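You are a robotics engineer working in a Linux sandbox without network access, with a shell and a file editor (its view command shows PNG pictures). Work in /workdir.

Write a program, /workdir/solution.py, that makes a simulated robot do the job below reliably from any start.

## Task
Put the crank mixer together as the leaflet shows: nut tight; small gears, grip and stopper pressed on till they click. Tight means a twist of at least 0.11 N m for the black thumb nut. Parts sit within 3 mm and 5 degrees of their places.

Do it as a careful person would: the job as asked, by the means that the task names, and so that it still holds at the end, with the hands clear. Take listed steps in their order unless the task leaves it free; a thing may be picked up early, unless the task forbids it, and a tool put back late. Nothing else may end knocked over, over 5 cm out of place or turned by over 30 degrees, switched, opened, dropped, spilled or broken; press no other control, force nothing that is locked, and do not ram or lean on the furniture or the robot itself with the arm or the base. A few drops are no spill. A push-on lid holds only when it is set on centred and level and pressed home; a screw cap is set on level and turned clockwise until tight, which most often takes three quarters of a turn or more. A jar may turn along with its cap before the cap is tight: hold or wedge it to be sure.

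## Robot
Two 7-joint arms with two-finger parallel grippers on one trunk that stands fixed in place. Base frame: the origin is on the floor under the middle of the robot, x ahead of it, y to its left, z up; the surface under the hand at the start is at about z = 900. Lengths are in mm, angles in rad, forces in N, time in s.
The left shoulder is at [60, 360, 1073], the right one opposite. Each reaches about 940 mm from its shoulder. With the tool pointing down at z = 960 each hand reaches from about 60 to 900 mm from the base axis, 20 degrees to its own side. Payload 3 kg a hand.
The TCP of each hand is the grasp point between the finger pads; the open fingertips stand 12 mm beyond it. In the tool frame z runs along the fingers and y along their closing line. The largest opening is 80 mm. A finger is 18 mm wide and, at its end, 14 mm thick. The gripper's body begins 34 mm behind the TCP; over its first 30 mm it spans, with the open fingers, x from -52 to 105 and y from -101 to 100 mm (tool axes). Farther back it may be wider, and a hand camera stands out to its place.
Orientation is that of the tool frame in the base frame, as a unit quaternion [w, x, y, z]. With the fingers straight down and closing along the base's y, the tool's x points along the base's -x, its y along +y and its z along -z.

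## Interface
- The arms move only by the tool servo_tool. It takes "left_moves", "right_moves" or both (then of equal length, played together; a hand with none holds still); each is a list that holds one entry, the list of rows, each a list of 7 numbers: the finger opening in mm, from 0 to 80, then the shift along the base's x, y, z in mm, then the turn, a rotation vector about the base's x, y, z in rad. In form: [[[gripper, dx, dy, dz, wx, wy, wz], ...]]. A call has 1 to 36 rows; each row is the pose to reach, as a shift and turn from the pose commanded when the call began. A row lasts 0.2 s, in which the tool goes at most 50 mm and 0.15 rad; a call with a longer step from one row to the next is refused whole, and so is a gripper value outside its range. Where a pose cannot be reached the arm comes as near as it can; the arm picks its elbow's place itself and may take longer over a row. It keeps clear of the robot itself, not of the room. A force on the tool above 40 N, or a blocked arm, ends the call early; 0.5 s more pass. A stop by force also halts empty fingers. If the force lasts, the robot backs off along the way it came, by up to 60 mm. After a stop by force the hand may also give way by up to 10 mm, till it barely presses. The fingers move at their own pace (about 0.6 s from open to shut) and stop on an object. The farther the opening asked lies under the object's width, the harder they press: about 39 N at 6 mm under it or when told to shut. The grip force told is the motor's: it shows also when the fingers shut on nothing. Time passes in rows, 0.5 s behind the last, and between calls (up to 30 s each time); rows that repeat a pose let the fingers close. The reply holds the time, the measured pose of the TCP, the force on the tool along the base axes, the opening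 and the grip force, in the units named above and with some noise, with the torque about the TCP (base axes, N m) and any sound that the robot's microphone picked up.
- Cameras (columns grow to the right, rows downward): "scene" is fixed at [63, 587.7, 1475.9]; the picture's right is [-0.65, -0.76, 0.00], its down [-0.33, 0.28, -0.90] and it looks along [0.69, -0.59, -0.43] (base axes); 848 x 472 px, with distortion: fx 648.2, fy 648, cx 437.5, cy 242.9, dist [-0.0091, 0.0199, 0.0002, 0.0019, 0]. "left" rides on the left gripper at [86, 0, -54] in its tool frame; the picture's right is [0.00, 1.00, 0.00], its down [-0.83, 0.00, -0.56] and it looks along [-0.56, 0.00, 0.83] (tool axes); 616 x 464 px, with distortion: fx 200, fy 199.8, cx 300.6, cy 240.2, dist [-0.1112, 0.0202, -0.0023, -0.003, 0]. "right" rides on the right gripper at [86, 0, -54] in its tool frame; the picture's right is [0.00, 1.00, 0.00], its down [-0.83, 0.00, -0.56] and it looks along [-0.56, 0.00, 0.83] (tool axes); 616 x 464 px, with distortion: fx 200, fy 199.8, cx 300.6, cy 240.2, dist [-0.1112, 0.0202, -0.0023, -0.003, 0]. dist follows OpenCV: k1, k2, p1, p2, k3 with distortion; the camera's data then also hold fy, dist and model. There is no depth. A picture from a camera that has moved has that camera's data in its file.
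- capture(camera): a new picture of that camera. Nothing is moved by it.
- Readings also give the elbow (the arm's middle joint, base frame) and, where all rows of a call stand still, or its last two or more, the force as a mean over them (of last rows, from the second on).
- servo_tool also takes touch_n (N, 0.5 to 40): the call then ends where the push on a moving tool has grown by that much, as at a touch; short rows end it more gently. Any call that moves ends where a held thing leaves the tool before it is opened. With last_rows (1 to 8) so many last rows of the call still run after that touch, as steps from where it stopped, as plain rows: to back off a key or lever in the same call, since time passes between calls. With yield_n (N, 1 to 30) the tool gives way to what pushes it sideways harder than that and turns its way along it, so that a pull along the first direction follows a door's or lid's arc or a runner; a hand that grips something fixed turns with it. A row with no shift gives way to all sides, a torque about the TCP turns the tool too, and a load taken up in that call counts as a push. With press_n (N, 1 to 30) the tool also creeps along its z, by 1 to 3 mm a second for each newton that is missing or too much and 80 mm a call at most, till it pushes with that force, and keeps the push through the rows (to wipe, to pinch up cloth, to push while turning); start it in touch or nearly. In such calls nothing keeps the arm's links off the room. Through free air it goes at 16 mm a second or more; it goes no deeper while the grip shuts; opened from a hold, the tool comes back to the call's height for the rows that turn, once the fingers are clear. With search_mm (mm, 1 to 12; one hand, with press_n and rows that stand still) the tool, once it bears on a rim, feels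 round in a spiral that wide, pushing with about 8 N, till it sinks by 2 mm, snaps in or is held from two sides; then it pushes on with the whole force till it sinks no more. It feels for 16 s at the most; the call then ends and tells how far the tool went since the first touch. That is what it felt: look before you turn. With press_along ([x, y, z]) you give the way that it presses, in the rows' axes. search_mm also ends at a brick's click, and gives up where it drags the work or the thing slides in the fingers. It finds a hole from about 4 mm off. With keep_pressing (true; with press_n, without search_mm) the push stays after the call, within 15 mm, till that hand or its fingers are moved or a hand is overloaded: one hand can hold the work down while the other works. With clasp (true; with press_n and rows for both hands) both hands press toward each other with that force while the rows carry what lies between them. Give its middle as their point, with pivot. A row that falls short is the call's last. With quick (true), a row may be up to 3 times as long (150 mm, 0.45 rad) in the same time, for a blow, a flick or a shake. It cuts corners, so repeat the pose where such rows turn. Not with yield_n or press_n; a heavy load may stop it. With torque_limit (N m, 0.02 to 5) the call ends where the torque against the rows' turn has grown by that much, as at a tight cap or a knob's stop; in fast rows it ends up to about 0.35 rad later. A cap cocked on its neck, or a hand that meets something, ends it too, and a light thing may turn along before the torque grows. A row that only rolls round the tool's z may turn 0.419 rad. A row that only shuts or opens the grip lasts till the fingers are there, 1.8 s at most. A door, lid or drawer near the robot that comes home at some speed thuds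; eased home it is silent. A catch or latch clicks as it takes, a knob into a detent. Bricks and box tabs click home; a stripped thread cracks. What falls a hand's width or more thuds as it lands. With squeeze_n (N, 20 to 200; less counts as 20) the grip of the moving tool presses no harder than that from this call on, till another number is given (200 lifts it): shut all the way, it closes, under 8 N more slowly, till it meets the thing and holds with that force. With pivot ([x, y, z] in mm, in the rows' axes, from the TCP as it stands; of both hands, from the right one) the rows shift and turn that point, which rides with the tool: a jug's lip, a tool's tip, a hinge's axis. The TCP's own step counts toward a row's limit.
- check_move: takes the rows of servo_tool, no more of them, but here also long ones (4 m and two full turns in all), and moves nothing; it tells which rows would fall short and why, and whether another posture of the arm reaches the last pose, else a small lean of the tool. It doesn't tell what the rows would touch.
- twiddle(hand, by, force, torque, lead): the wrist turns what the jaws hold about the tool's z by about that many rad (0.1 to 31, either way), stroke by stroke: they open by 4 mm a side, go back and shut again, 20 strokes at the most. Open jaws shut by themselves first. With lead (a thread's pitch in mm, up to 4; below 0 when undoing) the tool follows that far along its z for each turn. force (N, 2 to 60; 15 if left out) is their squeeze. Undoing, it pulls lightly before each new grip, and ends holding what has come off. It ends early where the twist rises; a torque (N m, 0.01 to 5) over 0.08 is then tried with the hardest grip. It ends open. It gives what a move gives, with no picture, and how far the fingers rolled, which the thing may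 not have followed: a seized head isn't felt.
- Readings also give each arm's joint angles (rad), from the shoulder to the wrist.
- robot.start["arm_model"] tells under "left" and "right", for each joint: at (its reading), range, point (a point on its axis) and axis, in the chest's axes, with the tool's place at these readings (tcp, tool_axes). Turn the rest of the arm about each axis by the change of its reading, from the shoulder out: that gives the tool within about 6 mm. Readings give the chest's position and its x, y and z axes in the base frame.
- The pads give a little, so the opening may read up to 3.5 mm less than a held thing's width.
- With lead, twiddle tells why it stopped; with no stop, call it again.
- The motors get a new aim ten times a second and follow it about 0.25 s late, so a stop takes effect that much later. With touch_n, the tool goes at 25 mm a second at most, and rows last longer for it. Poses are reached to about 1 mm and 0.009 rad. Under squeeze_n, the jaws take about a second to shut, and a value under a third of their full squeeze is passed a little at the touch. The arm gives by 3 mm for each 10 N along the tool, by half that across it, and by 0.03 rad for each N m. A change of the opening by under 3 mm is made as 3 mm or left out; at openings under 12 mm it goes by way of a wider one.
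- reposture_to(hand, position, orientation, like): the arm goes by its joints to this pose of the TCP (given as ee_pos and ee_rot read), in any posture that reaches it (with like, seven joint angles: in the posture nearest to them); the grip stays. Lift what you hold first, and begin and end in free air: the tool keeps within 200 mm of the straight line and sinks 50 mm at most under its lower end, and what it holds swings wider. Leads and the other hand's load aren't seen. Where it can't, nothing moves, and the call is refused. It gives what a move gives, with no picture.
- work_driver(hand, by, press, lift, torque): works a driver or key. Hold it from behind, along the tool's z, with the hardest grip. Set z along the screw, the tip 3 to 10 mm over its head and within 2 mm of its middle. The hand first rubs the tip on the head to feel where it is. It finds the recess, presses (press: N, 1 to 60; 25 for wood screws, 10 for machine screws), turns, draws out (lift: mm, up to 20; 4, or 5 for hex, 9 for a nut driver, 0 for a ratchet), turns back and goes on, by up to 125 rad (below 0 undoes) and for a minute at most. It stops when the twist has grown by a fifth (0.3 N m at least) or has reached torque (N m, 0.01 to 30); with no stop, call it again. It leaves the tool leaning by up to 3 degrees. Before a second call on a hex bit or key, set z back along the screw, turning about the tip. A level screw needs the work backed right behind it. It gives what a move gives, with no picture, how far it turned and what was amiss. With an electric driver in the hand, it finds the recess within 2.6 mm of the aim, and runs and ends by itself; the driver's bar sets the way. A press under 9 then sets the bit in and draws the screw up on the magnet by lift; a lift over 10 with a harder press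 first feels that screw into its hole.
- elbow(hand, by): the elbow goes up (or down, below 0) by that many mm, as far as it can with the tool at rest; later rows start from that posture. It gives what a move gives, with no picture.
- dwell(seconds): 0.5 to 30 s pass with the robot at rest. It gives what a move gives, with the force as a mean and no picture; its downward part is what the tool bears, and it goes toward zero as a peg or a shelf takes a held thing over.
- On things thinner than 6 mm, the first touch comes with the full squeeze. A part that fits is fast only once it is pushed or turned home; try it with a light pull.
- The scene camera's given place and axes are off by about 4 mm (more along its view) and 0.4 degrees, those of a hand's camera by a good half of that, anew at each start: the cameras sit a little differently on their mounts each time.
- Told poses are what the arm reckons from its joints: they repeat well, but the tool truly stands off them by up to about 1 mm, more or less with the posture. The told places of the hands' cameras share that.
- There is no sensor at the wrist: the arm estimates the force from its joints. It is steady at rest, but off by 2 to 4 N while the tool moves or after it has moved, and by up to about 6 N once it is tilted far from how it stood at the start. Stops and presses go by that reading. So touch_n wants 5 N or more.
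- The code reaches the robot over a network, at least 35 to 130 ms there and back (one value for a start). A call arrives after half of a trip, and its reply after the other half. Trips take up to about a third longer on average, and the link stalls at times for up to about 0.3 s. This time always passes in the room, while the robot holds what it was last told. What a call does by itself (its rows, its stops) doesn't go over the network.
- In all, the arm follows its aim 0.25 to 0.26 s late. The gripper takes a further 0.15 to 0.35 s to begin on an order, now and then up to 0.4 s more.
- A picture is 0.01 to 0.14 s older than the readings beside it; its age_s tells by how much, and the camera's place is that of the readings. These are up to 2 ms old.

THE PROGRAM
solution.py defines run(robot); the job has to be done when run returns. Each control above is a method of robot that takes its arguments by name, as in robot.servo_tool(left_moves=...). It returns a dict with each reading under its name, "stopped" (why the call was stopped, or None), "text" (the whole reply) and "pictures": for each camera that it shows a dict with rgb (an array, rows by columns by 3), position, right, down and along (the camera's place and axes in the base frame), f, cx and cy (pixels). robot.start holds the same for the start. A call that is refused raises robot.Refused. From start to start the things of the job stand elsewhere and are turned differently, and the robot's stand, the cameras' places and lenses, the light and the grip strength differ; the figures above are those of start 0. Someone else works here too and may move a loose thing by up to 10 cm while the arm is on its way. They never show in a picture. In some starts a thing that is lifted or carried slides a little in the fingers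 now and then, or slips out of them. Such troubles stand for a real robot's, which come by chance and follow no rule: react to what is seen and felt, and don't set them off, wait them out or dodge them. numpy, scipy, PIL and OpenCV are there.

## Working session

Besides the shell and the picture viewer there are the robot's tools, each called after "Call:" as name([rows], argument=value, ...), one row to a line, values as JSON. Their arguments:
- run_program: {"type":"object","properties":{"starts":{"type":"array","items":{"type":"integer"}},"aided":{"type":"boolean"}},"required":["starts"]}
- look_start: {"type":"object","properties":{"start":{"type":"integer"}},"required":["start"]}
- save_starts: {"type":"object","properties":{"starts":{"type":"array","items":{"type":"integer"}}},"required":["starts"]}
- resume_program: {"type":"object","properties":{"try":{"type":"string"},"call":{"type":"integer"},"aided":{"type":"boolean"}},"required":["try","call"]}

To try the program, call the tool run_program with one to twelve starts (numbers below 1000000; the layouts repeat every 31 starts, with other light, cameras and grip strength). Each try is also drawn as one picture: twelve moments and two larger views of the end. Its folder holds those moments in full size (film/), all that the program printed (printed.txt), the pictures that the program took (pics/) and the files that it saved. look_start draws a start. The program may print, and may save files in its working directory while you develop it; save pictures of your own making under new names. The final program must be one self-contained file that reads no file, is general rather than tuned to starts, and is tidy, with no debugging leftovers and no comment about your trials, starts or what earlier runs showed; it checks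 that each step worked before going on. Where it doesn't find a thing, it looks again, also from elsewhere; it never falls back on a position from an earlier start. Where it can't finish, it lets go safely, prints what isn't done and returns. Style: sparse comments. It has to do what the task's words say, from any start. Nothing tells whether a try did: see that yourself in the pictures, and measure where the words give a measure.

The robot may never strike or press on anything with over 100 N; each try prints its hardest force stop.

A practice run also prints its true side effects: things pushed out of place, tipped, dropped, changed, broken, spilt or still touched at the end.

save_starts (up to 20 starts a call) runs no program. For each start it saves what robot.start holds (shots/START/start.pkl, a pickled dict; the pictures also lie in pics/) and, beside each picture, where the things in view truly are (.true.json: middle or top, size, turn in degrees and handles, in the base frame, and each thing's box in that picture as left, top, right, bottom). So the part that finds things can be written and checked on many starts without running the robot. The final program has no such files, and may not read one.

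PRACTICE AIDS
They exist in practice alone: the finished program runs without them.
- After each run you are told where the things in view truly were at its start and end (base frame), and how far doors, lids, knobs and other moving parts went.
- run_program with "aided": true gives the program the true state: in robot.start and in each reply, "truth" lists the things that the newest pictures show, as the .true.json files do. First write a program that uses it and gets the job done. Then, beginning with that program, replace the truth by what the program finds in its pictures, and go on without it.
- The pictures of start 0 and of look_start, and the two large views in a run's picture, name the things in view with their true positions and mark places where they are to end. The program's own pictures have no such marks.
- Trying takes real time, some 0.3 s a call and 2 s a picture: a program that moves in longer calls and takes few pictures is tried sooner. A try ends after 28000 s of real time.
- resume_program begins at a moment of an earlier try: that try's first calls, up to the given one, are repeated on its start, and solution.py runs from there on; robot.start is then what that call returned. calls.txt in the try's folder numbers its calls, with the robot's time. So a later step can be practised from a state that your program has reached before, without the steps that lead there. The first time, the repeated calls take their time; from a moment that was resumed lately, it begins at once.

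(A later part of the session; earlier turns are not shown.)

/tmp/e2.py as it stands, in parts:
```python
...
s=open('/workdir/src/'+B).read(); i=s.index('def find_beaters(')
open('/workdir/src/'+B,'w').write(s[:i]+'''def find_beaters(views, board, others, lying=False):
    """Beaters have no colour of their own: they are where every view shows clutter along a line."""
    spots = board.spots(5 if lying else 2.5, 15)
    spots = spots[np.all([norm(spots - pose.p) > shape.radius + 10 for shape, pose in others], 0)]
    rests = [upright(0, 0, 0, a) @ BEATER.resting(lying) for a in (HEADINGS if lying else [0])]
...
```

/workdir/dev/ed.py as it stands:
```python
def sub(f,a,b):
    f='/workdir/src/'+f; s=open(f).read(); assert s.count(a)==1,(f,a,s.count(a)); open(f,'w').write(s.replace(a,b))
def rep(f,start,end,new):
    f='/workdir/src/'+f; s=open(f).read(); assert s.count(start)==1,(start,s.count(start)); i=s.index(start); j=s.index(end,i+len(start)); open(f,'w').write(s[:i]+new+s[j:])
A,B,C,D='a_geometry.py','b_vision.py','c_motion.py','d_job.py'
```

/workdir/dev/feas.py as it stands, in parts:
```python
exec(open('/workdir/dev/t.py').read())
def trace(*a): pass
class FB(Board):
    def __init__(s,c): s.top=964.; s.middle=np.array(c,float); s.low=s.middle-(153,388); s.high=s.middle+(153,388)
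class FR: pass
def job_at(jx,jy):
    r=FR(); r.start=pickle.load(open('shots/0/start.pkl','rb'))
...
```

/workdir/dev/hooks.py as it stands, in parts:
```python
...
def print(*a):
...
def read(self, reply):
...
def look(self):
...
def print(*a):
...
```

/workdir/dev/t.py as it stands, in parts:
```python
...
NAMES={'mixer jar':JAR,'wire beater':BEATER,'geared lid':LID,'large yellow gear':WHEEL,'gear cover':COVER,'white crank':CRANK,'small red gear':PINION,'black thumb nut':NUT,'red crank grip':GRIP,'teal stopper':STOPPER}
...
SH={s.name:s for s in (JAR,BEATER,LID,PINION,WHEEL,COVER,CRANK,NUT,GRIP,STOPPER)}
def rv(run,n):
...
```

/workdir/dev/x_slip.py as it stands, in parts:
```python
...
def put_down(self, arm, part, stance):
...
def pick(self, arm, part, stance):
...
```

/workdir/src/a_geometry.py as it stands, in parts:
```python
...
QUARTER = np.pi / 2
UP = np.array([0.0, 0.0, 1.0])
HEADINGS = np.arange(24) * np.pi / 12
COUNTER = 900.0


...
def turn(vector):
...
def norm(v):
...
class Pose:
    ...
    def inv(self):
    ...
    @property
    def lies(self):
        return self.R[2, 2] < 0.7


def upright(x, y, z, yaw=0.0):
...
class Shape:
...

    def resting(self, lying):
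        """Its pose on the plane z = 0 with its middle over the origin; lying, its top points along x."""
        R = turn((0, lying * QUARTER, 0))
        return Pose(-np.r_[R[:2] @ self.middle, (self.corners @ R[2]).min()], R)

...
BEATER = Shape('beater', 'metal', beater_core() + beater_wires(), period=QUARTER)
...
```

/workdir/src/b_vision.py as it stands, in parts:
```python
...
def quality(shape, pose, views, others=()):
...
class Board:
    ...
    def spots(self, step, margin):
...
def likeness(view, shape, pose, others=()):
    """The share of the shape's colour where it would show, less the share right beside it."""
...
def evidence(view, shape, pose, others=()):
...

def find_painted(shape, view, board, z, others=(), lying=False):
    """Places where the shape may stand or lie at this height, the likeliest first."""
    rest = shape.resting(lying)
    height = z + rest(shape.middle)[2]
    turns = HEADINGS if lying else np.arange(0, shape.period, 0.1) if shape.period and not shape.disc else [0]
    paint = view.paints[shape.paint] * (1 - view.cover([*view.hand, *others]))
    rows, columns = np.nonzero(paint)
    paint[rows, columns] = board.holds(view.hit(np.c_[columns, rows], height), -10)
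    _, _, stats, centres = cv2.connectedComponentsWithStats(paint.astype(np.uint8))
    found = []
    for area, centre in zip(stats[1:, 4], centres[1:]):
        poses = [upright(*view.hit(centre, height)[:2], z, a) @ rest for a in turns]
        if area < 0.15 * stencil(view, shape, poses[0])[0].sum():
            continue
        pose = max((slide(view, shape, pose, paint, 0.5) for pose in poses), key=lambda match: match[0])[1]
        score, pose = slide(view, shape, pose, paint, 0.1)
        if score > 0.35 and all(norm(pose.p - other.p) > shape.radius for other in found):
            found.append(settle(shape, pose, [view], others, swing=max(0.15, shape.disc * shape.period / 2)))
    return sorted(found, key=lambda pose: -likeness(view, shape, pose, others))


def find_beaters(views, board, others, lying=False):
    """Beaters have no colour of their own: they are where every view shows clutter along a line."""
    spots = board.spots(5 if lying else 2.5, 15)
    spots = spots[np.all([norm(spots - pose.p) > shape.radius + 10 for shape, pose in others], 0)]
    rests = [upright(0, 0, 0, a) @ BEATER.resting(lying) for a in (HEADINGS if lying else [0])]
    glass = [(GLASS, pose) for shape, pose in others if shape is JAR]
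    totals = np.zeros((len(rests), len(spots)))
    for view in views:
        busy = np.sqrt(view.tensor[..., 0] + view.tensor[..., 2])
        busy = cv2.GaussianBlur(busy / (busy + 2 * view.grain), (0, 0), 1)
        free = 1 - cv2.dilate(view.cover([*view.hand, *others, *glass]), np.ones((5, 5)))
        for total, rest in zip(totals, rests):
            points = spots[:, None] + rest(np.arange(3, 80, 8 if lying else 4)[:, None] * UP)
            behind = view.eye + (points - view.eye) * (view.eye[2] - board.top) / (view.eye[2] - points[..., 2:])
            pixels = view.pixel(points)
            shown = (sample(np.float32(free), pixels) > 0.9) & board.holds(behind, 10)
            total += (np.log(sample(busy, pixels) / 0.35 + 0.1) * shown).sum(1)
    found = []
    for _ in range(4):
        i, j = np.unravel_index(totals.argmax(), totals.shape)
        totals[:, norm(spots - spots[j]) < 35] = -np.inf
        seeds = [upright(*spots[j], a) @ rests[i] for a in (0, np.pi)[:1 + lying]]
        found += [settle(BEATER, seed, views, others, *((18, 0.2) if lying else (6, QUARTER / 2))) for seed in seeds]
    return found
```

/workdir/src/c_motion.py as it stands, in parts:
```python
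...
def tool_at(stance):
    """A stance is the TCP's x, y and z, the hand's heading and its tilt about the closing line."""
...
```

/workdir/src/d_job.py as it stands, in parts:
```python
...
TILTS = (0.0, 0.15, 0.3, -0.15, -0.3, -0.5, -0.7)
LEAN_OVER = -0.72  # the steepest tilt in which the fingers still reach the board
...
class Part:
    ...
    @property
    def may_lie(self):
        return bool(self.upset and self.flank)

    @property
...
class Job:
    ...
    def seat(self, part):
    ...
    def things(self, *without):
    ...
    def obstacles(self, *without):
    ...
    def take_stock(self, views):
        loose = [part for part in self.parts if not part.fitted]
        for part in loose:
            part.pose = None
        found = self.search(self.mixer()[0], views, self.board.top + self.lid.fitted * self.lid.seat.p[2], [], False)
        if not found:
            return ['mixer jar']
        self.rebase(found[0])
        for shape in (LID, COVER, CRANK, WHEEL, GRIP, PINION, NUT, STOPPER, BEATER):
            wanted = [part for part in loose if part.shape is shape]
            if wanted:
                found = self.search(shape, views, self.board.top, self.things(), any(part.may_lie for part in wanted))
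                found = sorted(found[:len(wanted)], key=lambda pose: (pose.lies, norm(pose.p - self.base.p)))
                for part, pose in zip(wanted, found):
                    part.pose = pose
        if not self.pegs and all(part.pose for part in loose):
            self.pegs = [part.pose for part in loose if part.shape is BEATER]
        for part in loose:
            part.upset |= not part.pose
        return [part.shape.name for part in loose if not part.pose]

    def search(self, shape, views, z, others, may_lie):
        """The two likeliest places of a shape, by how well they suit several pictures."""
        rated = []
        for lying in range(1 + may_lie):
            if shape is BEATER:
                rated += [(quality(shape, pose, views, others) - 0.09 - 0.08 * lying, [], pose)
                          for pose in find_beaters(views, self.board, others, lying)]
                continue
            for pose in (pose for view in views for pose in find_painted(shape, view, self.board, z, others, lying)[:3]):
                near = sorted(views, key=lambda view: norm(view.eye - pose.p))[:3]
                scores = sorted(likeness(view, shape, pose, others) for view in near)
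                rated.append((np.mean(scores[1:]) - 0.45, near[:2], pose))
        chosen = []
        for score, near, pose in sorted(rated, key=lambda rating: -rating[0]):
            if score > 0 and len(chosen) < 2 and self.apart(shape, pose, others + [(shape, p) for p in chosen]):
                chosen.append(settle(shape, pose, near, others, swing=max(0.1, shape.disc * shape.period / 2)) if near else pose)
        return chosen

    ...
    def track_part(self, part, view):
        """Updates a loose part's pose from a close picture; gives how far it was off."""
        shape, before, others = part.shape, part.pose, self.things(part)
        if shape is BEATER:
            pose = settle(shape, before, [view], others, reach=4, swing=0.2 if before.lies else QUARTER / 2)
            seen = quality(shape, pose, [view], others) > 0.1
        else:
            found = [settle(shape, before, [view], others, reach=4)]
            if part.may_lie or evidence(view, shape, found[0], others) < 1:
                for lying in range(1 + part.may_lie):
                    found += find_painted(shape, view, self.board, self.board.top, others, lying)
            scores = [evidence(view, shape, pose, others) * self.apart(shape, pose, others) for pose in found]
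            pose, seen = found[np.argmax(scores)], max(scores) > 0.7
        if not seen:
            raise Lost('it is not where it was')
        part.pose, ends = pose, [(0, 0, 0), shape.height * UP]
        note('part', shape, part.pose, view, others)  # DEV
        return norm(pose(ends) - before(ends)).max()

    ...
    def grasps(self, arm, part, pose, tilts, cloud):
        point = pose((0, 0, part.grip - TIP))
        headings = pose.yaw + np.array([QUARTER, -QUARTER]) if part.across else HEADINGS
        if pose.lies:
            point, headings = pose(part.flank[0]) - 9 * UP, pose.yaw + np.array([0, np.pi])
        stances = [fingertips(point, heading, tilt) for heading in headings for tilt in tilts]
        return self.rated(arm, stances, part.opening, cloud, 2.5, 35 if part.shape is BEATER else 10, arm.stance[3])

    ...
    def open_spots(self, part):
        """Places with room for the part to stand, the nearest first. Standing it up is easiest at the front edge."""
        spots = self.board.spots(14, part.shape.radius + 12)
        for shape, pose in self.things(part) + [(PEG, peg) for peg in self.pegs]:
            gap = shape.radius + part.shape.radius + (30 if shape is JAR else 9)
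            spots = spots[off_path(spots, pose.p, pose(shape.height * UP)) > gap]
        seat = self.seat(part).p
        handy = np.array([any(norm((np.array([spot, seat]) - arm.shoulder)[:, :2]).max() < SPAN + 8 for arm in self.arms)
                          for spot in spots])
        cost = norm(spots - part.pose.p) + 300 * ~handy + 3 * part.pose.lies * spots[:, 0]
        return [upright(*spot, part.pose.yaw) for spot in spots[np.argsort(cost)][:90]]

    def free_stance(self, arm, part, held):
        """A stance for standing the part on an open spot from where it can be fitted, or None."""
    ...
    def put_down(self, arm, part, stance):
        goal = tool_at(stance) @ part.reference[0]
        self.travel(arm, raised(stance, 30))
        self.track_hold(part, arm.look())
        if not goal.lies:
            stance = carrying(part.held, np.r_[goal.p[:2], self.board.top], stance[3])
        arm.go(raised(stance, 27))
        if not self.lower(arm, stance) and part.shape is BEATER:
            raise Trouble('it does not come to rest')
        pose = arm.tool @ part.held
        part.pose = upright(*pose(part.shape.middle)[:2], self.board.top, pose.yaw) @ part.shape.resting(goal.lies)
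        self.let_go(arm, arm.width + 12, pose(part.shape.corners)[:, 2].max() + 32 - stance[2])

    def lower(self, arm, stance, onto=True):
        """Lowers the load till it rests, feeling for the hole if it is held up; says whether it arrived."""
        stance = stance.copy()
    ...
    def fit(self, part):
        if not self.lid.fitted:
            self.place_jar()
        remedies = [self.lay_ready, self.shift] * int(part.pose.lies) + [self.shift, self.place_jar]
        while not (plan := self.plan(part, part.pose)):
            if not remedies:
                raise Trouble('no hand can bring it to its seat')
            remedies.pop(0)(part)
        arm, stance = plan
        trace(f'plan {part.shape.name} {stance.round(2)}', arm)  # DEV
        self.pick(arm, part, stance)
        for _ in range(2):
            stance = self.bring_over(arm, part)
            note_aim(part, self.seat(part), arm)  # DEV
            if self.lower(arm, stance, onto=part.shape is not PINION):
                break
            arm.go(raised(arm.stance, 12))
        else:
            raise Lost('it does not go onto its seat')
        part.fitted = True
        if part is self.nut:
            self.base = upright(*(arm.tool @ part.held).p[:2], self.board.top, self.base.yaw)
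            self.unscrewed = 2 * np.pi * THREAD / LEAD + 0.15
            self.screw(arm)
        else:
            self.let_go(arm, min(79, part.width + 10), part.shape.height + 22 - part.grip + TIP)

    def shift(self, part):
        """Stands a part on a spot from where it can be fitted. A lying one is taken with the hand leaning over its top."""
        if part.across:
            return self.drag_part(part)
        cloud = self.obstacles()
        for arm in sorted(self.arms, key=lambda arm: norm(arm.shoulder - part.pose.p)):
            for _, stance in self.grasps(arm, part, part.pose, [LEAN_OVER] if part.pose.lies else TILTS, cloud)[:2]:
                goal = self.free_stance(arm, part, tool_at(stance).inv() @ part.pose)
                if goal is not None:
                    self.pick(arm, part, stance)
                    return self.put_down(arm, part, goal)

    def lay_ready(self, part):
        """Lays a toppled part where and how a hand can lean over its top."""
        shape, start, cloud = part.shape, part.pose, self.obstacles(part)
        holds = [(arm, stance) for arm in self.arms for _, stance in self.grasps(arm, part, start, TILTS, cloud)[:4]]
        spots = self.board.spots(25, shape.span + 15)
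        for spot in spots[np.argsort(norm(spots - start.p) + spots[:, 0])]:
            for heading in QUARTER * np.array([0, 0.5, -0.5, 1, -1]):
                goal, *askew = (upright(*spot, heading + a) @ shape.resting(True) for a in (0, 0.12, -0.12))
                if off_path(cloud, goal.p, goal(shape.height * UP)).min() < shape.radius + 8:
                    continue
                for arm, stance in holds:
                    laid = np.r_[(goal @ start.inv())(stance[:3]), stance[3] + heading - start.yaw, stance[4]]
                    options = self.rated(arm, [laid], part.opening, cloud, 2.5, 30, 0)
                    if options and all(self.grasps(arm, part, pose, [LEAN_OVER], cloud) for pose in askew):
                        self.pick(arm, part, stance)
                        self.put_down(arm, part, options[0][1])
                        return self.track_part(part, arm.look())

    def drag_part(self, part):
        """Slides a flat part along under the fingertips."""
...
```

```bash
cd /workdir && cat > /tmp/e6.py <<'E'
exec(open('/workdir/dev/ed.py').read())
sub(A,'''    def lies(self):
        return self.R[2, 2] < 0.7
''','''    def tipped(self):
        """In quarter turns: STANDING, LYING or INVERTED."""
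        return round(np.arccos(np.clip(self.R[2, 2], -1, 1)) / QUARTER)

    @property
    def lies(self):
        return self.tipped == LYING
''')
sub(A,'COUNTER = 900.0\n','STANDING, LYING, INVERTED = range(3)\nCOUNTER = 900.0\n')
sub(A,'def resting(self, lying):','def resting(self, tipped):')
sub(A,'turn((0, lying * QUARTER, 0))','turn((0, tipped * QUARTER, 0))')
sub(B,'''others=(), lying=False):
    """Places where the shape may stand or lie at this height, the likeliest first."""
    rest = shape.resting(lying)''','''others=(), tipped=STANDING):
    """Places where the shape may rest at this height, the likeliest first."""
    rest = shape.resting(tipped)''')
sub(B,'turns = HEADINGS if lying else np','turns = HEADINGS if rest.lies else np')
sub(B,'def find_beaters(views, board, others, lying=False):','def find_beaters(views, board, others, lying):')
sub(D,'''    def may_lie(self):
        return bool(self.upset and self.flank)
''','''    def attitudes(self):
        if not (self.upset and self.flank):
            return {STANDING}
        return {STANDING, LYING} if self.shape is BEATER else {STANDING, LYING, INVERTED}
''')
sub(D,'self.lid.seat.p[2], [], False)','self.lid.seat.p[2], [], {STANDING})')
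sub(D,'''                found = self.search(shape, views, self.board.top, self.things(), any(part.may_lie for part in wanted))
''','''                attitudes = set.union(*(part.attitudes for part in wanted))
                found = self.search(shape, views, self.board.top, self.things(), attitudes)
''')
sub(D,'def search(self, shape, views, z, others, may_lie):','def search(self, shape, views, z, others, attitudes):')
sub(D,'''        for lying in range(1 + may_lie):
            if shape is BEATER:
                rated += [(quality(shape, pose, views, others) - 0.09 - 0.08 * lying, [], pose)
                          for pose in find_beaters(views, self.board, others, lying)]
''','''        for tipped in attitudes:
            if shape is BEATER:
                rated += [(quality(shape, pose, views, others) - (0.16 if pose.lies else 0.09), [], pose)
                          for pose in find_beaters(views, self.board, others, tipped == LYING)]
''')
sub(D,'self.board, z, others, lying)[:3]','self.board, z, others, tipped)[:3]')
sub(D,'''            if part.may_lie or evidence(view, shape, found[0], others) < 1:
                for lying in range(1 + part.may_lie):
                    found += find_painted(shape, view, self.board, self.board.top, others, lying)
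''','''            if part.upset or evidence(view, shape, found[0], others) < 1:
                for tipped in part.attitudes:
                    found += find_painted(shape, view, self.board, self.board.top, others, tipped)
''')
sub(D,'''        if pose.lies:
            point, headings = pose(part.flank[0]) - 9 * UP, pose.yaw + np.array([0, np.pi])
''','''        if pose.tipped:
            point = np.maximum(pose(part.flank[0]) - 9 * UP, (-np.inf, -np.inf, self.board.top + 1.3))
            headings = pose.yaw + np.array([0, np.pi]) if pose.lies else HEADINGS
''')
sub(D,'''        if pose.lies:
            return None''','''        if pose.tipped:
            return None''')
sub(D,'3 * part.pose.lies * spots[:, 0]','3 * bool(part.pose.tipped) * spots[:, 0]')
sub(D,'if not goal.lies:','if not goal.tipped:')
sub(D,'part.shape.resting(goal.lies)','part.shape.resting(goal.tipped)')
sub(D,'[self.lay_ready, self.shift] * int(part.pose.lies) +','[self.shift, self.lay_ready, self.shift] * bool(part.pose.tipped) +')
rep(D,'    def shift(','    def lay_ready(','''    def shift(self, part):
        """Moves a part to a spot from where it can be fitted. A tipped one is also turned up by a quarter turn."""
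        if part.across:
            return self.drag_part(part)
        pose, cloud = part.pose, self.obstacles()
        for arm in sorted(self.arms, key=lambda arm: norm(arm.shoulder - pose.p)):
            for _, stance in self.grasps(arm, part, pose, [LEAN_OVER] if pose.tipped else TILTS, cloud)[:2]:
                as_lying = upright(*stance[:4]) @ Pose((-16, 0, 0), turn((0, QUARTER, 0)))
                goal = self.free_stance(arm, part, tool_at(stance).inv() @ (as_lying if pose.tipped == INVERTED else pose))
                if goal is not None:
                    self.pick(arm, part, stance)
                    return self.put_down(arm, part, goal)

''')
sub(D,'''        shape, start, cloud = part.shape, part.pose, self.obstacles(part)
        holds''','''        shape, start, cloud = part.shape, part.pose, self.obstacles(part)
        if not start.lies:
            return
        holds''')
sub(D,'shape.resting(True)','shape.resting(LYING)')
sub(D,'''                        self.put_down(arm, part, options[0][1])
                        return self.track_part(part, arm.look())
''','''                        return self.put_down(arm, part, options[0][1])
''')
sub(D,'''pose(part.shape.corners)[:, 2].max() + 32 - stance[2])
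''','''pose(part.shape.corners)[:, 2].max() + 32 - stance[2])
        if goal.tipped:
            self.track_part(part, arm.look())
''')
E
python3 /tmp/e6.py; sed -i "s/(f' LIES {np.degrees(pose.yaw):.0f} ({t.t\[\"yaw\"\]})' if pose.lies else '')/(f' TIPPED{pose.tipped} {np.degrees(pose.yaw):.0f} ({t.t[\"yaw\"]})' if pose.tipped else '')/" dev/hooks.py; grep -c TIPPED dev/hooks.py
cat > /tmp/v3.py <<'E'
exec(open('/workdir/dev/feas.py').read())
def test(v,s,tag):
    t=[t for t in v.truth if NAMES.get(t['name']) is s][0]
    b=FB((700,0)); b.low=np.array([500,-520]); b.high=np.array([900,520]); top=v.rep['top']
    others=[(x,p) for x,p in v.things if x is not s]
    out=[]
    for ly in range(3):
        f=[p for p in find_painted(s,v,b,top,others,ly) if norm(p(s.middle)[:2]-t['centre'][:2])<25]
        out.append((likeness(v,s,f[0],others),quality(s,f[0],[v],others)) if f else (0,0))
    out=np.array(out); e=out.sum(1); k=round(t['tilt']/90)
    print(tag,s.name,'true',k,'L',out[:,0],'q',out[:,1],'margin %.2f'%(e[k]-np.delete(e,k).max()))
for run in sys.argv[1:]:
    for n,name in re.findall(r'#(\d+) part (stopper|grip)',open(f'runs/{run}/log.txt').read())[:12]:
        test(rv(run,int(n)),SH[name],f'{run} {n}')
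E
python3 /tmp/v3.py 025_start1 025_start3 025_start5 022_start13 022_start17 022_start20
```

```text
1
025_start1 64 grip true 0 L [0.84 0.53 0.71] q [0.6  0.32 0.41] margin 0.32
025_start1 65 grip true 0 L [0.87 0.72 0.66] q [0.65 0.49 0.38] margin 0.31
025_start1 71 grip true 1 L [0.64 0.78 0.57] q [0.29 0.49 0.21] margin 0.34
025_start1 72 grip true 1 L [0.57 0.84 0.66] q [0.2  0.54 0.36] margin 0.36
025_start1 76 grip true 1 L [0.56 0.83 0.63] q [0.17 0.53 0.32] margin 0.42
025_start1 77 grip true 1 L [0.63 0.83 0.52] q [0.22 0.53 0.19] margin 0.51
025_start1 78 grip true 1 L [0.63 0.83 0.51] q [0.19 0.55 0.26] margin 0.55
025_start1 82 grip true 0 L [0.84 0.64 0.64] q [0.6  0.36 0.32] margin 0.44
025_start1 83 grip true 0 L [0.85 0.67 0.66] q [0.63 0.49 0.31] margin 0.31
025_start1 87 stopper true 0 L [0.83 0.75 0.88] q [0.58 0.4  0.59] margin -0.06
025_start1 88 stopper true 0 L [0.89 0.84 0.87] q [0.6  0.45 0.54] margin 0.08
025_start1 94 stopper true 2 L [0.76 0.75 0.8 ] q [0.55 0.24 0.56] margin 0.05
025_start3 83 grip true 0 L [0.76 0.46 0.68] q [0.61 0.32 0.4 ] margin 0.28
025_start3 84 grip true 0 L [0.79 0.64 0.64] q [0.67 0.49 0.36] margin 0.32
025_start3 90 grip true 1 L [0.62 0.83 0.52] q [0.34 0.53 0.26] margin 0.40
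025_start3 91 grip true 1 L [0.78 0.89 0.86] q [0.32 0.58 0.39] margin 0.23
025_start3 95 grip true 1 L [0.66 0.77 0.77] q [0.31 0.58 0.39] margin 0.19
025_start3 96 grip true 1 L [0.64 0.73 0.46] q [0.23 0.53 0.25] margin 0.39
025_start3 97 grip true 1 L [0.64 0.77 0.42] q [0.2  0.54 0.19] margin 0.46
025_start3 101 grip true 0 L [0.71 0.63 0.64] q [0.57 0.33 0.33] margin 0.31
025_start3 102 grip true 0 L [0.77 0.6  0.64] q [0.58 0.33 0.33] margin 0.39
025_start3 106 stopper true 0 L [0.86 0.76 0.9 ] q [0.57 0.32 0.58] margin -0.05
025_start3 107 stopper true 0 L [0.92 0.84 0.86] q [0.59 0.46 0.53] margin 0.12
025_start3 113 stopper true 2 L [0.77 0.76 0.8 ] q [0.59 0.24 0.6 ] margin 0.03
025_start5 64 grip true 0 L [0.8  0.51 0.72] q [0.58 0.31 0.42] margin 0.25
025_start5 65 grip true 0 L [0.86 0.68 0.65] q [0.65 0.51 0.4 ] margin 0.31
025_start5 71 grip true 2 L [0.67 0.61 0.74] q [0.42 0.3  0.59] margin 0.23
025_start5 72 grip true 2 L [0.54 0.65 0.81] q [0.38 0.51 0.65] margin 0.30
025_start5 73 grip true 2 L [0.54 0.6  0.79] q [0.37 0.5  0.65] margin 0.34
025_start5 74 grip true 2 L [0.55 0.58 0.79] q [0.35 0.47 0.65] margin 0.39
025_start5 78 grip true 2 L [0.55 0.64 0.83] q [0.28 0.42 0.62] margin 0.39
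025_start5 79 grip true 2 L [0.89 0.54 0.81] q [0.54 0.21 0.62] margin 0.00
025_start5 80 grip true 2 L [0.56 0.68 0.81] q [0.31 0.47 0.59] margin 0.26
025_start5 81 grip true 2 L [0.55 0.59 0.81] q [0.31 0.45 0.6 ] margin 0.37
025_start5 82 grip true 2 L [0.54 0.59 0.79] q [0.32 0.43 0.59] margin 0.37
025_start5 86 grip true 2 L [0.56 0.65 0.82] q [0.28 0.43 0.62] margin 0.36
022_start13 65 grip true 0 L [0.82 0.5  0.67] q [0.6  0.34 0.39] margin 0.36
022_start13 66 grip true 0 L [0.82 0.56 0.64] q [0.66 0.34 0.36] margin 0.48
022_start13 70 stopper true 0 L [0.85 0.77 0.89] q [0.6  0.42 0.61] margin -0.05
022_start13 71 stopper true 0 L [0.92 0.83 0.87] q [0.59 0.48 0.53] margin 0.11
022_start17 67 grip true 0 L [0.82 0.48 0.68] q [0.52 0.27 0.36] margin 0.30
022_start17 68 grip true 0 L [0.82 0.65 0.65] q [0.61 0.48 0.33] margin 0.29
022_start17 72 stopper true 0 L [0.84 0.78 0.87] q [0.55 0.23 0.56] margin -0.04
022_start17 73 stopper true 0 L [0.91 0.84 0.88] q [0.54 0.44 0.48] margin 0.09
022_start20 79 grip true 0 L [0.81 0.59 0.71] q [0.53 0.33 0.39] margin 0.25
022_start20 80 grip true 0 L [0.88 0.74 0.66] q [0.61 0.44 0.32] margin 0.31
022_start20 84 stopper true 0 L [0.88 0.81 0.85] q [0.62 0.47 0.59] margin 0.06
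022_start20 85 stopper true 0 L [0.9  0.87 0.81] q [0.56 0.52 0.39] margin 0.07
```

```bash
cd /workdir && ls && wc -l src/*.py dev/*.py && ls runs | tail -30
```

```text
dev
pics
runs
shots
solution.py
src
src_023
start0
tab.py
   269 src/a_geometry.py
   305 src/b_vision.py
   173 src/c_motion.py
   833 src/d_job.py
   161 dev/aided.py
    73 dev/base.py
    10 dev/build.py
    59 dev/cam.py
     5 dev/ed.py
    12 dev/exp_head.py
    17 dev/feas.py
    45 dev/fingercal.py
    78 dev/hooks.py
   105 dev/lib.py
    22 dev/meas.py
    19 dev/mont.py
  1478 dev/solution_023.py
    61 dev/t.py
    20 dev/x_drag.py
    32 dev/x_slip.py
     8 dev/x_t1.py
    15 dev/x_topple.py
  3800 total
019_start7
020_start7
021_start12
021_start13
021_start14
021_start16
021_start17
021_start18
022_start13
022_start14
022_start17
022_start20
023_start100
023_start101
023_start102
023_start103
023_start104
023_start105
023_start106
023_start107
023_start108
023_start109
023_start110
023_start111
024_start1
024_start3
025_start1
025_start12
025_start3
025_start5
```

```bash
cd /workdir && cat src/a_geometry.py
```

```text
"""Assembles the crank mixer. Parts are found by fitting their shapes to the hand cameras' pictures."""
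import copy

import cv2
import numpy as np
from scipy.spatial import ConvexHull
from scipy.spatial.transform import Rotation

QUARTER = np.pi / 2
UP = np.array([0.0, 0.0, 1.0])
HEADINGS = np.arange(24) * np.pi / 12
STANDING, LYING, INVERTED = range(3)
COUNTER = 900.0


class Trouble(Exception):
    """A step did not work."""


class Lost(Trouble):
    """Something is not where it was thought to be."""


# ---------------------------------------------------------------- geometry

def turn(vector):
    return Rotation.from_rotvec(vector).as_matrix()


def rotvec(matrix):
    return Rotation.from_matrix(matrix).as_rotvec()


def wrap(angle, period=2 * np.pi):
    return (angle + period / 2) % period - period / 2


def norm(v):
    return np.linalg.norm(v, axis=-1)


def lattice(*axes):
    return np.stack(np.meshgrid(*axes, indexing='ij'), -1).reshape(-1, len(axes))


def around(reach, step):
    n = int(reach / step + 0.5)
    return np.arange(-n, n + 1) * step


def off_path(points, a, b):
    """Level distance of the points from the line from a to b."""
    way, points = (b - a)[:2], points[..., :2] - a[:2]
    return norm(points - np.clip(points @ way / (way @ way + 1e-9), 0, 1)[..., None] * way)


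class Pose:
    def __init__(self, p=(0, 0, 0), R=np.eye(3)):
        self.p, self.R = np.array(p, float), R

    def __call__(self, points):
        return np.asarray(points, float) @ self.R.T + self.p

    def __matmul__(self, other):
        return Pose(self(other.p), self.R @ other.R)

    def inv(self):
        return Pose(-self.p @ self.R, self.R.T)

    def moved(self, shift):
        return Pose(self.p + shift, self.R)

    @property
    def yaw(self):
        return np.arctan2(self.R[1, 0] - self.R[0, 1], self.R[0, 0] + self.R[1, 1])

    @property
    def tipped(self):
        """In quarter turns: STANDING, LYING or INVERTED."""
        return round(np.arccos(np.clip(self.R[2, 2], -1, 1)) / QUARTER)

    @property
    def lies(self):
        return self.tipped == LYING


def upright(x, y, z, yaw=0.0):
    return Pose((x, y, z), turn(UP * yaw))


class Solid:
    """A convex piece of a shape, with sample points along its edges."""

    def __init__(self, corners, paint, step=1.5):
        hull = ConvexHull(corners)
        self.corners, self.paint, self.step = hull.points[hull.vertices], paint, step
        self.planes = np.unique(hull.equations.round(4), axis=0)
        faces, samples = hull.equations[:, :3], []
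        for i, (triangle, neighbours) in enumerate(zip(hull.simplices, hull.neighbors)):
            for k, j in enumerate(neighbours):
                if j > i and faces[i] @ faces[j] < 0.9999:
                    a, b = hull.points[np.delete(triangle, k)]
                    n = int(norm(b - a) / step) + 1
                    samples += [np.r_[a + (b - a) * (m + 0.5) / n, (b - a) / norm(b - a), faces[i], faces[j]]
                                for m in range(n)]
        self.edges = np.array(samples)

    def crossing(self, points, eye):
        """Whether each line from a point to the eye meets the solid: before the point, and at all."""
        way = eye - points
        way /= norm(way)[:, None]
        gap = -(points @ self.planes[:, :3].T + self.planes[:, 3] + 0.15)
        slope = way @ self.planes[:, :3].T
        t = gap / np.where(abs(slope) < 1e-9, 1e-9, slope)
        enter, leave = np.where(slope < 0, t, -1e9).max(1), np.where(slope >= 0, t, 1e9).min(1)
        return (enter < leave) & (leave > 0), enter < leave

    def distance(self, points):
        return (points @ self.planes[:, :3].T + self.planes[:, 3]).max(-1)


def circle(r, z, x=0, y=0, n=None):
    n = n or int(np.clip(3 * r, 20, 64))
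    a = np.arange(n) * 2 * np.pi / n
    return np.c_[x + r * np.cos(a), y + r * np.sin(a), np.full(n, z)]


def lathe(paint, *profile, x=0, y=0):
    widest = max(r for r, _ in profile)
    n = int(np.clip(3 * widest, 20, 64))
    return Solid(np.vstack([circle(r, z, x, y, n) for r, z in profile]), paint, 1.5 + widest / 25)


def box(paint, xs, ys, zs):
    return Solid(lattice(xs, ys, zs), paint, 2.5)


def rod(paint, a, b, r):
    way = np.subtract(b, a) / norm(np.subtract(b, a))
    side = np.cross(way, [0.3, 0.8, 0.5])
    side /= norm(side)
    ring = circle(r, 0, n=8)[:, :2] @ [side, np.cross(way, side)]
    return Solid(np.vstack([ring + a, ring + b]), paint, 3)


def ring(r, z, x=0, y=0):
    """The rim of a hole in a face that looks up, as edge samples."""
    points = circle(r, z, x, y, int(np.clip(4 * r, 20, 100)))
    return np.c_[points, np.cross(UP, points - [x, y, z]) / r]


def line(a, b):
    a, b = np.array(a, float), np.array(b, float)
    n = int(norm(b - a))
    return np.array([np.r_[a + (b - a) * (m + 0.5) / n, (b - a) / norm(b - a)] for m in range(n)])


class Shape:
    """Solids and marks (edges drawn on them). period: the turn after which it looks the same, 0 if it is round."""

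    def __init__(self, name, paint, solids, marks=(), period=0.0):
        self.name, self.paint, self.solids, self.period = name, paint, solids, period
        self.marks = np.vstack([np.zeros((0, 6)), *marks])
        self.corners = np.vstack([s.corners for s in solids] + [self.marks[:, :3]])
        self.radius, self.height = norm(self.corners[:, :2]).max(), self.corners[:, 2].max()
        self.centre = (self.corners.min(0) + self.corners.max(0)) / 2
        self.size = norm(self.corners - self.centre).max() if solids else 0
        painted = np.vstack([s.corners for s in solids if s.paint == paint] or [self.corners])
        self.middle = (painted.min(0) + painted.max(0)) / 2
        self.girth, self.span = np.ptp(painted[:, :2], axis=0).min() / 2, max(self.radius, self.height / 2)
        self.disc = len(painted) > 100 and not self.middle[:2].round().any()
        self.edges = np.vstack([np.zeros((0, 12))] + [s.edges for s in solids])
        self.owner = np.repeat(np.arange(len(solids)), [len(s.edges) for s in solids])
        points = np.vstack([self.edges[:, :3], self.corners])
        self.cloud = points[np.unique((points / 3).round(), axis=0, return_index=True)[1]]

    def joined(self, pieces):
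        """This shape with others set on it, each at a shift."""
        solids = [Solid(solid.corners + shift, solid.paint, solid.step) for shape, shift in pieces for solid in shape.solids]
        marks = [shape.marks + np.r_[shift, 0, 0, 0] for shape, shift in pieces]
        return Shape(self.name, self.paint, self.solids + solids, [self.marks, *marks], self.period)

    def resting(self, tipped):
        """Its pose on the plane z = 0 with its middle over the origin; lying, its top points along x."""
        R = turn((0, tipped * QUARTER, 0))
        return Pose(-np.r_[R[:2] @ self.middle, (self.corners @ R[2]).min()], R)

    def hides(self, pose, points, eye):
        back = pose.inv()
        points, eye, hidden = back(points), back(eye), np.zeros(len(points), bool)
        way = points - eye
        near = norm(np.cross(way, self.centre - eye)) < self.size * norm(way)
        if near.any():
            hidden[near] = np.any([s.crossing(points[near], eye)[0] for s in self.solids], 0)
        return hidden

    def outline(self, eye):
        """Points and directions of the edges that stand out as seen from the eye, in the shape's frame."""
        e = self.edges
        way = eye - e[:, :3]
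        turning = (way * e[:, 6:9]).sum(1) * (way * e[:, 9:]).sum(1) < 0
        e, owner = e[turning], self.owner[turning]
        outside, keep = e[:, :3] + 0.2 * (e[:, 6:9] + e[:, 9:]), np.ones(len(e), bool)
        tone = np.array([s.paint for s in self.solids])[owner]
        for i, solid in enumerate(self.solids):
            before, at_all = solid.crossing(outside, eye)
            keep &= (owner == i) | ~np.where(tone == solid.paint, at_all, before)
        found = np.vstack([self.marks[~self.hides(Pose(), self.marks[:, :3], eye)], e[keep, :6]])
        return found[:, :3], found[:, 3:]


# The parts' own dimensions, each with its foot at z = 0 and turned as in the finished mixer.
PIN_Y, THROW, FILLER_X = 27.0, 52.0, -45.0


def beater_core(y=0, foot=0):
    profiles = [(6, 0), (6, 30)], [(3.5, 30), (3.5, 97), (2, 99)], [(6, 60), (6, 77)]
    return [lathe('metal', *np.add(profile, (0, foot)), y=y) for profile in profiles]


def beater_wires():
    bends = [(6, 5), (17, 5), (23, 11), (23, 45), (6, 62)]
    wires = []
    for angle in QUARTER * (np.arange(4) + 0.5):
        path = [(r * np.cos(angle), r * np.sin(angle), z) for r, z in bends]
        wires += [rod('metal', a, b, 1.2) for a, b in zip(path, path[1:])]
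    return wires


def jar_with(beaters):
    solids = [lathe('teal', (63, 0), (63, 5))]
    for i, y in enumerate((-PIN_Y, PIN_Y)):
        solids += beater_core(y, 9) if i < beaters else [lathe('metal', (2.8, 9), (2.8, 35), (1.5, 37), y=y)]
    return Shape('jar', 'teal', solids, [ring(58.3, 92), ring(62, 91)], 2 * np.pi if beaters == 1 else np.pi)


JARS = [jar_with(beaters) for beaters in range(3)]
JAR = JARS[0]
FOOT = Shape('jar foot', 'teal', JAR.solids[:1], [ring(60.5, 5.2)])
GLASS = Shape('jar wall', 'glass', [lathe('glass', (r, 0), (r, 92)) for r in (58.5, 62)])
BEATER = Shape('beater', 'metal', beater_core() + beater_wires(), period=QUARTER)
PEG = Shape('peg', 'wood', [lathe('wood', (3, 0), (3, 22))])
LID = Shape('lid', 'white', [lathe('white', (64, 7.5), (64, 12)), lathe('white', (56, 0), (56, 8)),
                             lathe('metal', (3.7, 12), (3.7, 52.5), (2.5, 54)),
                             box('white', (22, 25), (-40, 40), (12, 24)), box('white', (-25, -22), (-40, 40), (12, 24))],
            [ring(4.5, 12, y=-PIN_Y), ring(4.5, 12, y=PIN_Y), ring(8.5, 12, x=FILLER_X)], 2 * np.pi)
PINION = Shape('small gear', 'red', [lathe('red', (9.5, 0), (9.5, 8)), lathe('red', (7, 8), (7, 12.2), (6.2, 13))],
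               [ring(3.6, 13)])
WHEEL = Shape('large gear', 'yellow', [lathe('yellow', (18.7, 0), (18.7, 8)), lathe('yellow', (9.2, 8), (9.2, 17.5)),
                                       lathe('yellow', (7, 17.5), (7, 29.3), (6.3, 30))], [ring(3.9, 30)])
COVER = Shape('cover', 'teal', [box('teal', (-29, 29), (-45, 45), (0, 17))], [ring(9.7, 17)], np.pi)
CRANK = Shape('crank', 'white', [lathe('white', (12, 0), (12, 11)), box('white', (-8, 8), (-THROW, 0), (0, 8)),
                                 lathe('white', (8, 0), (8, 8), y=-THROW),
                                 lathe('metal', (3.9, 8), (3.9, 24), (2.8, 25), y=-THROW)], [ring(7.5, 11)], 2 * np.pi)
NUT = Shape('nut', 'black', [lathe('black', (11, 0), (11, 13), (8.8, 16))])
GRIP = Shape('grip', 'red', [lathe('red', (8.3, 0), (8.3, 18)), lathe('red', (8.3, 18), (11, 22), (11, 28), (7, 32))])
CRANK_WITH_GRIP = CRANK.joined([(GRIP, (0, -THROW, 8))])
STOPPER = Shape('stopper', 'teal', [lathe('teal', (7.6, 0), (7.6, 7)), lathe('teal', (10.3, 7), (10.3, 19), (8.5, 21))])

FINGER = Shape('finger', 'black', [box('black', (-9.5, 9.5), (0.5, 15), (-7, 12)), Solid(np.vstack([
    lattice((-9.5, 9.5), (9, 16), (4,)), lattice((-11, 11), (13, 30), (-18, -38))]), 'white')])
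PALM = Shape('palm', 'white', [box('white', (-33, 33), (-101, 101), (-100, -37))])
BODY = Shape('hand', 'white', [box('white', (-52, 40), (-101, 101), (-100, -34)),
                               box('white', (40, 108), (-30, 30), (-100, -34))])
WRIST = lathe('white', (48, -260), (48, -100))
JAWS = Shape('jaws', 'white', [], [line(np.multiply(a, (1, s, 1)), np.multiply(b, (1, s, 1))) for s in (1, -1) for a, b in (
    ((8.2, 49.66, -3.4), (8.2, 49.66, 8.6)), ((8.2, 54.98, -3.4), (8.2, 54.98, 8.6)), ((8.2, 42, 10.5), (8.2, 53.5, 10.5)),
    ((7.2, 49, -4.55), (-8.8, 49, -4.55)), ((-9.8, 42, -4.6), (-9.8, 47.5, -4.6)), ((8.2, 57.3, -6.4), (8.2, 66, -19.9)),
    ((8.2, 67.17, -23), (8.2, 67.17, -31)), ((-9.8, 48.59, -5.9), (-9.8, 54.39, -16.9)))])
```

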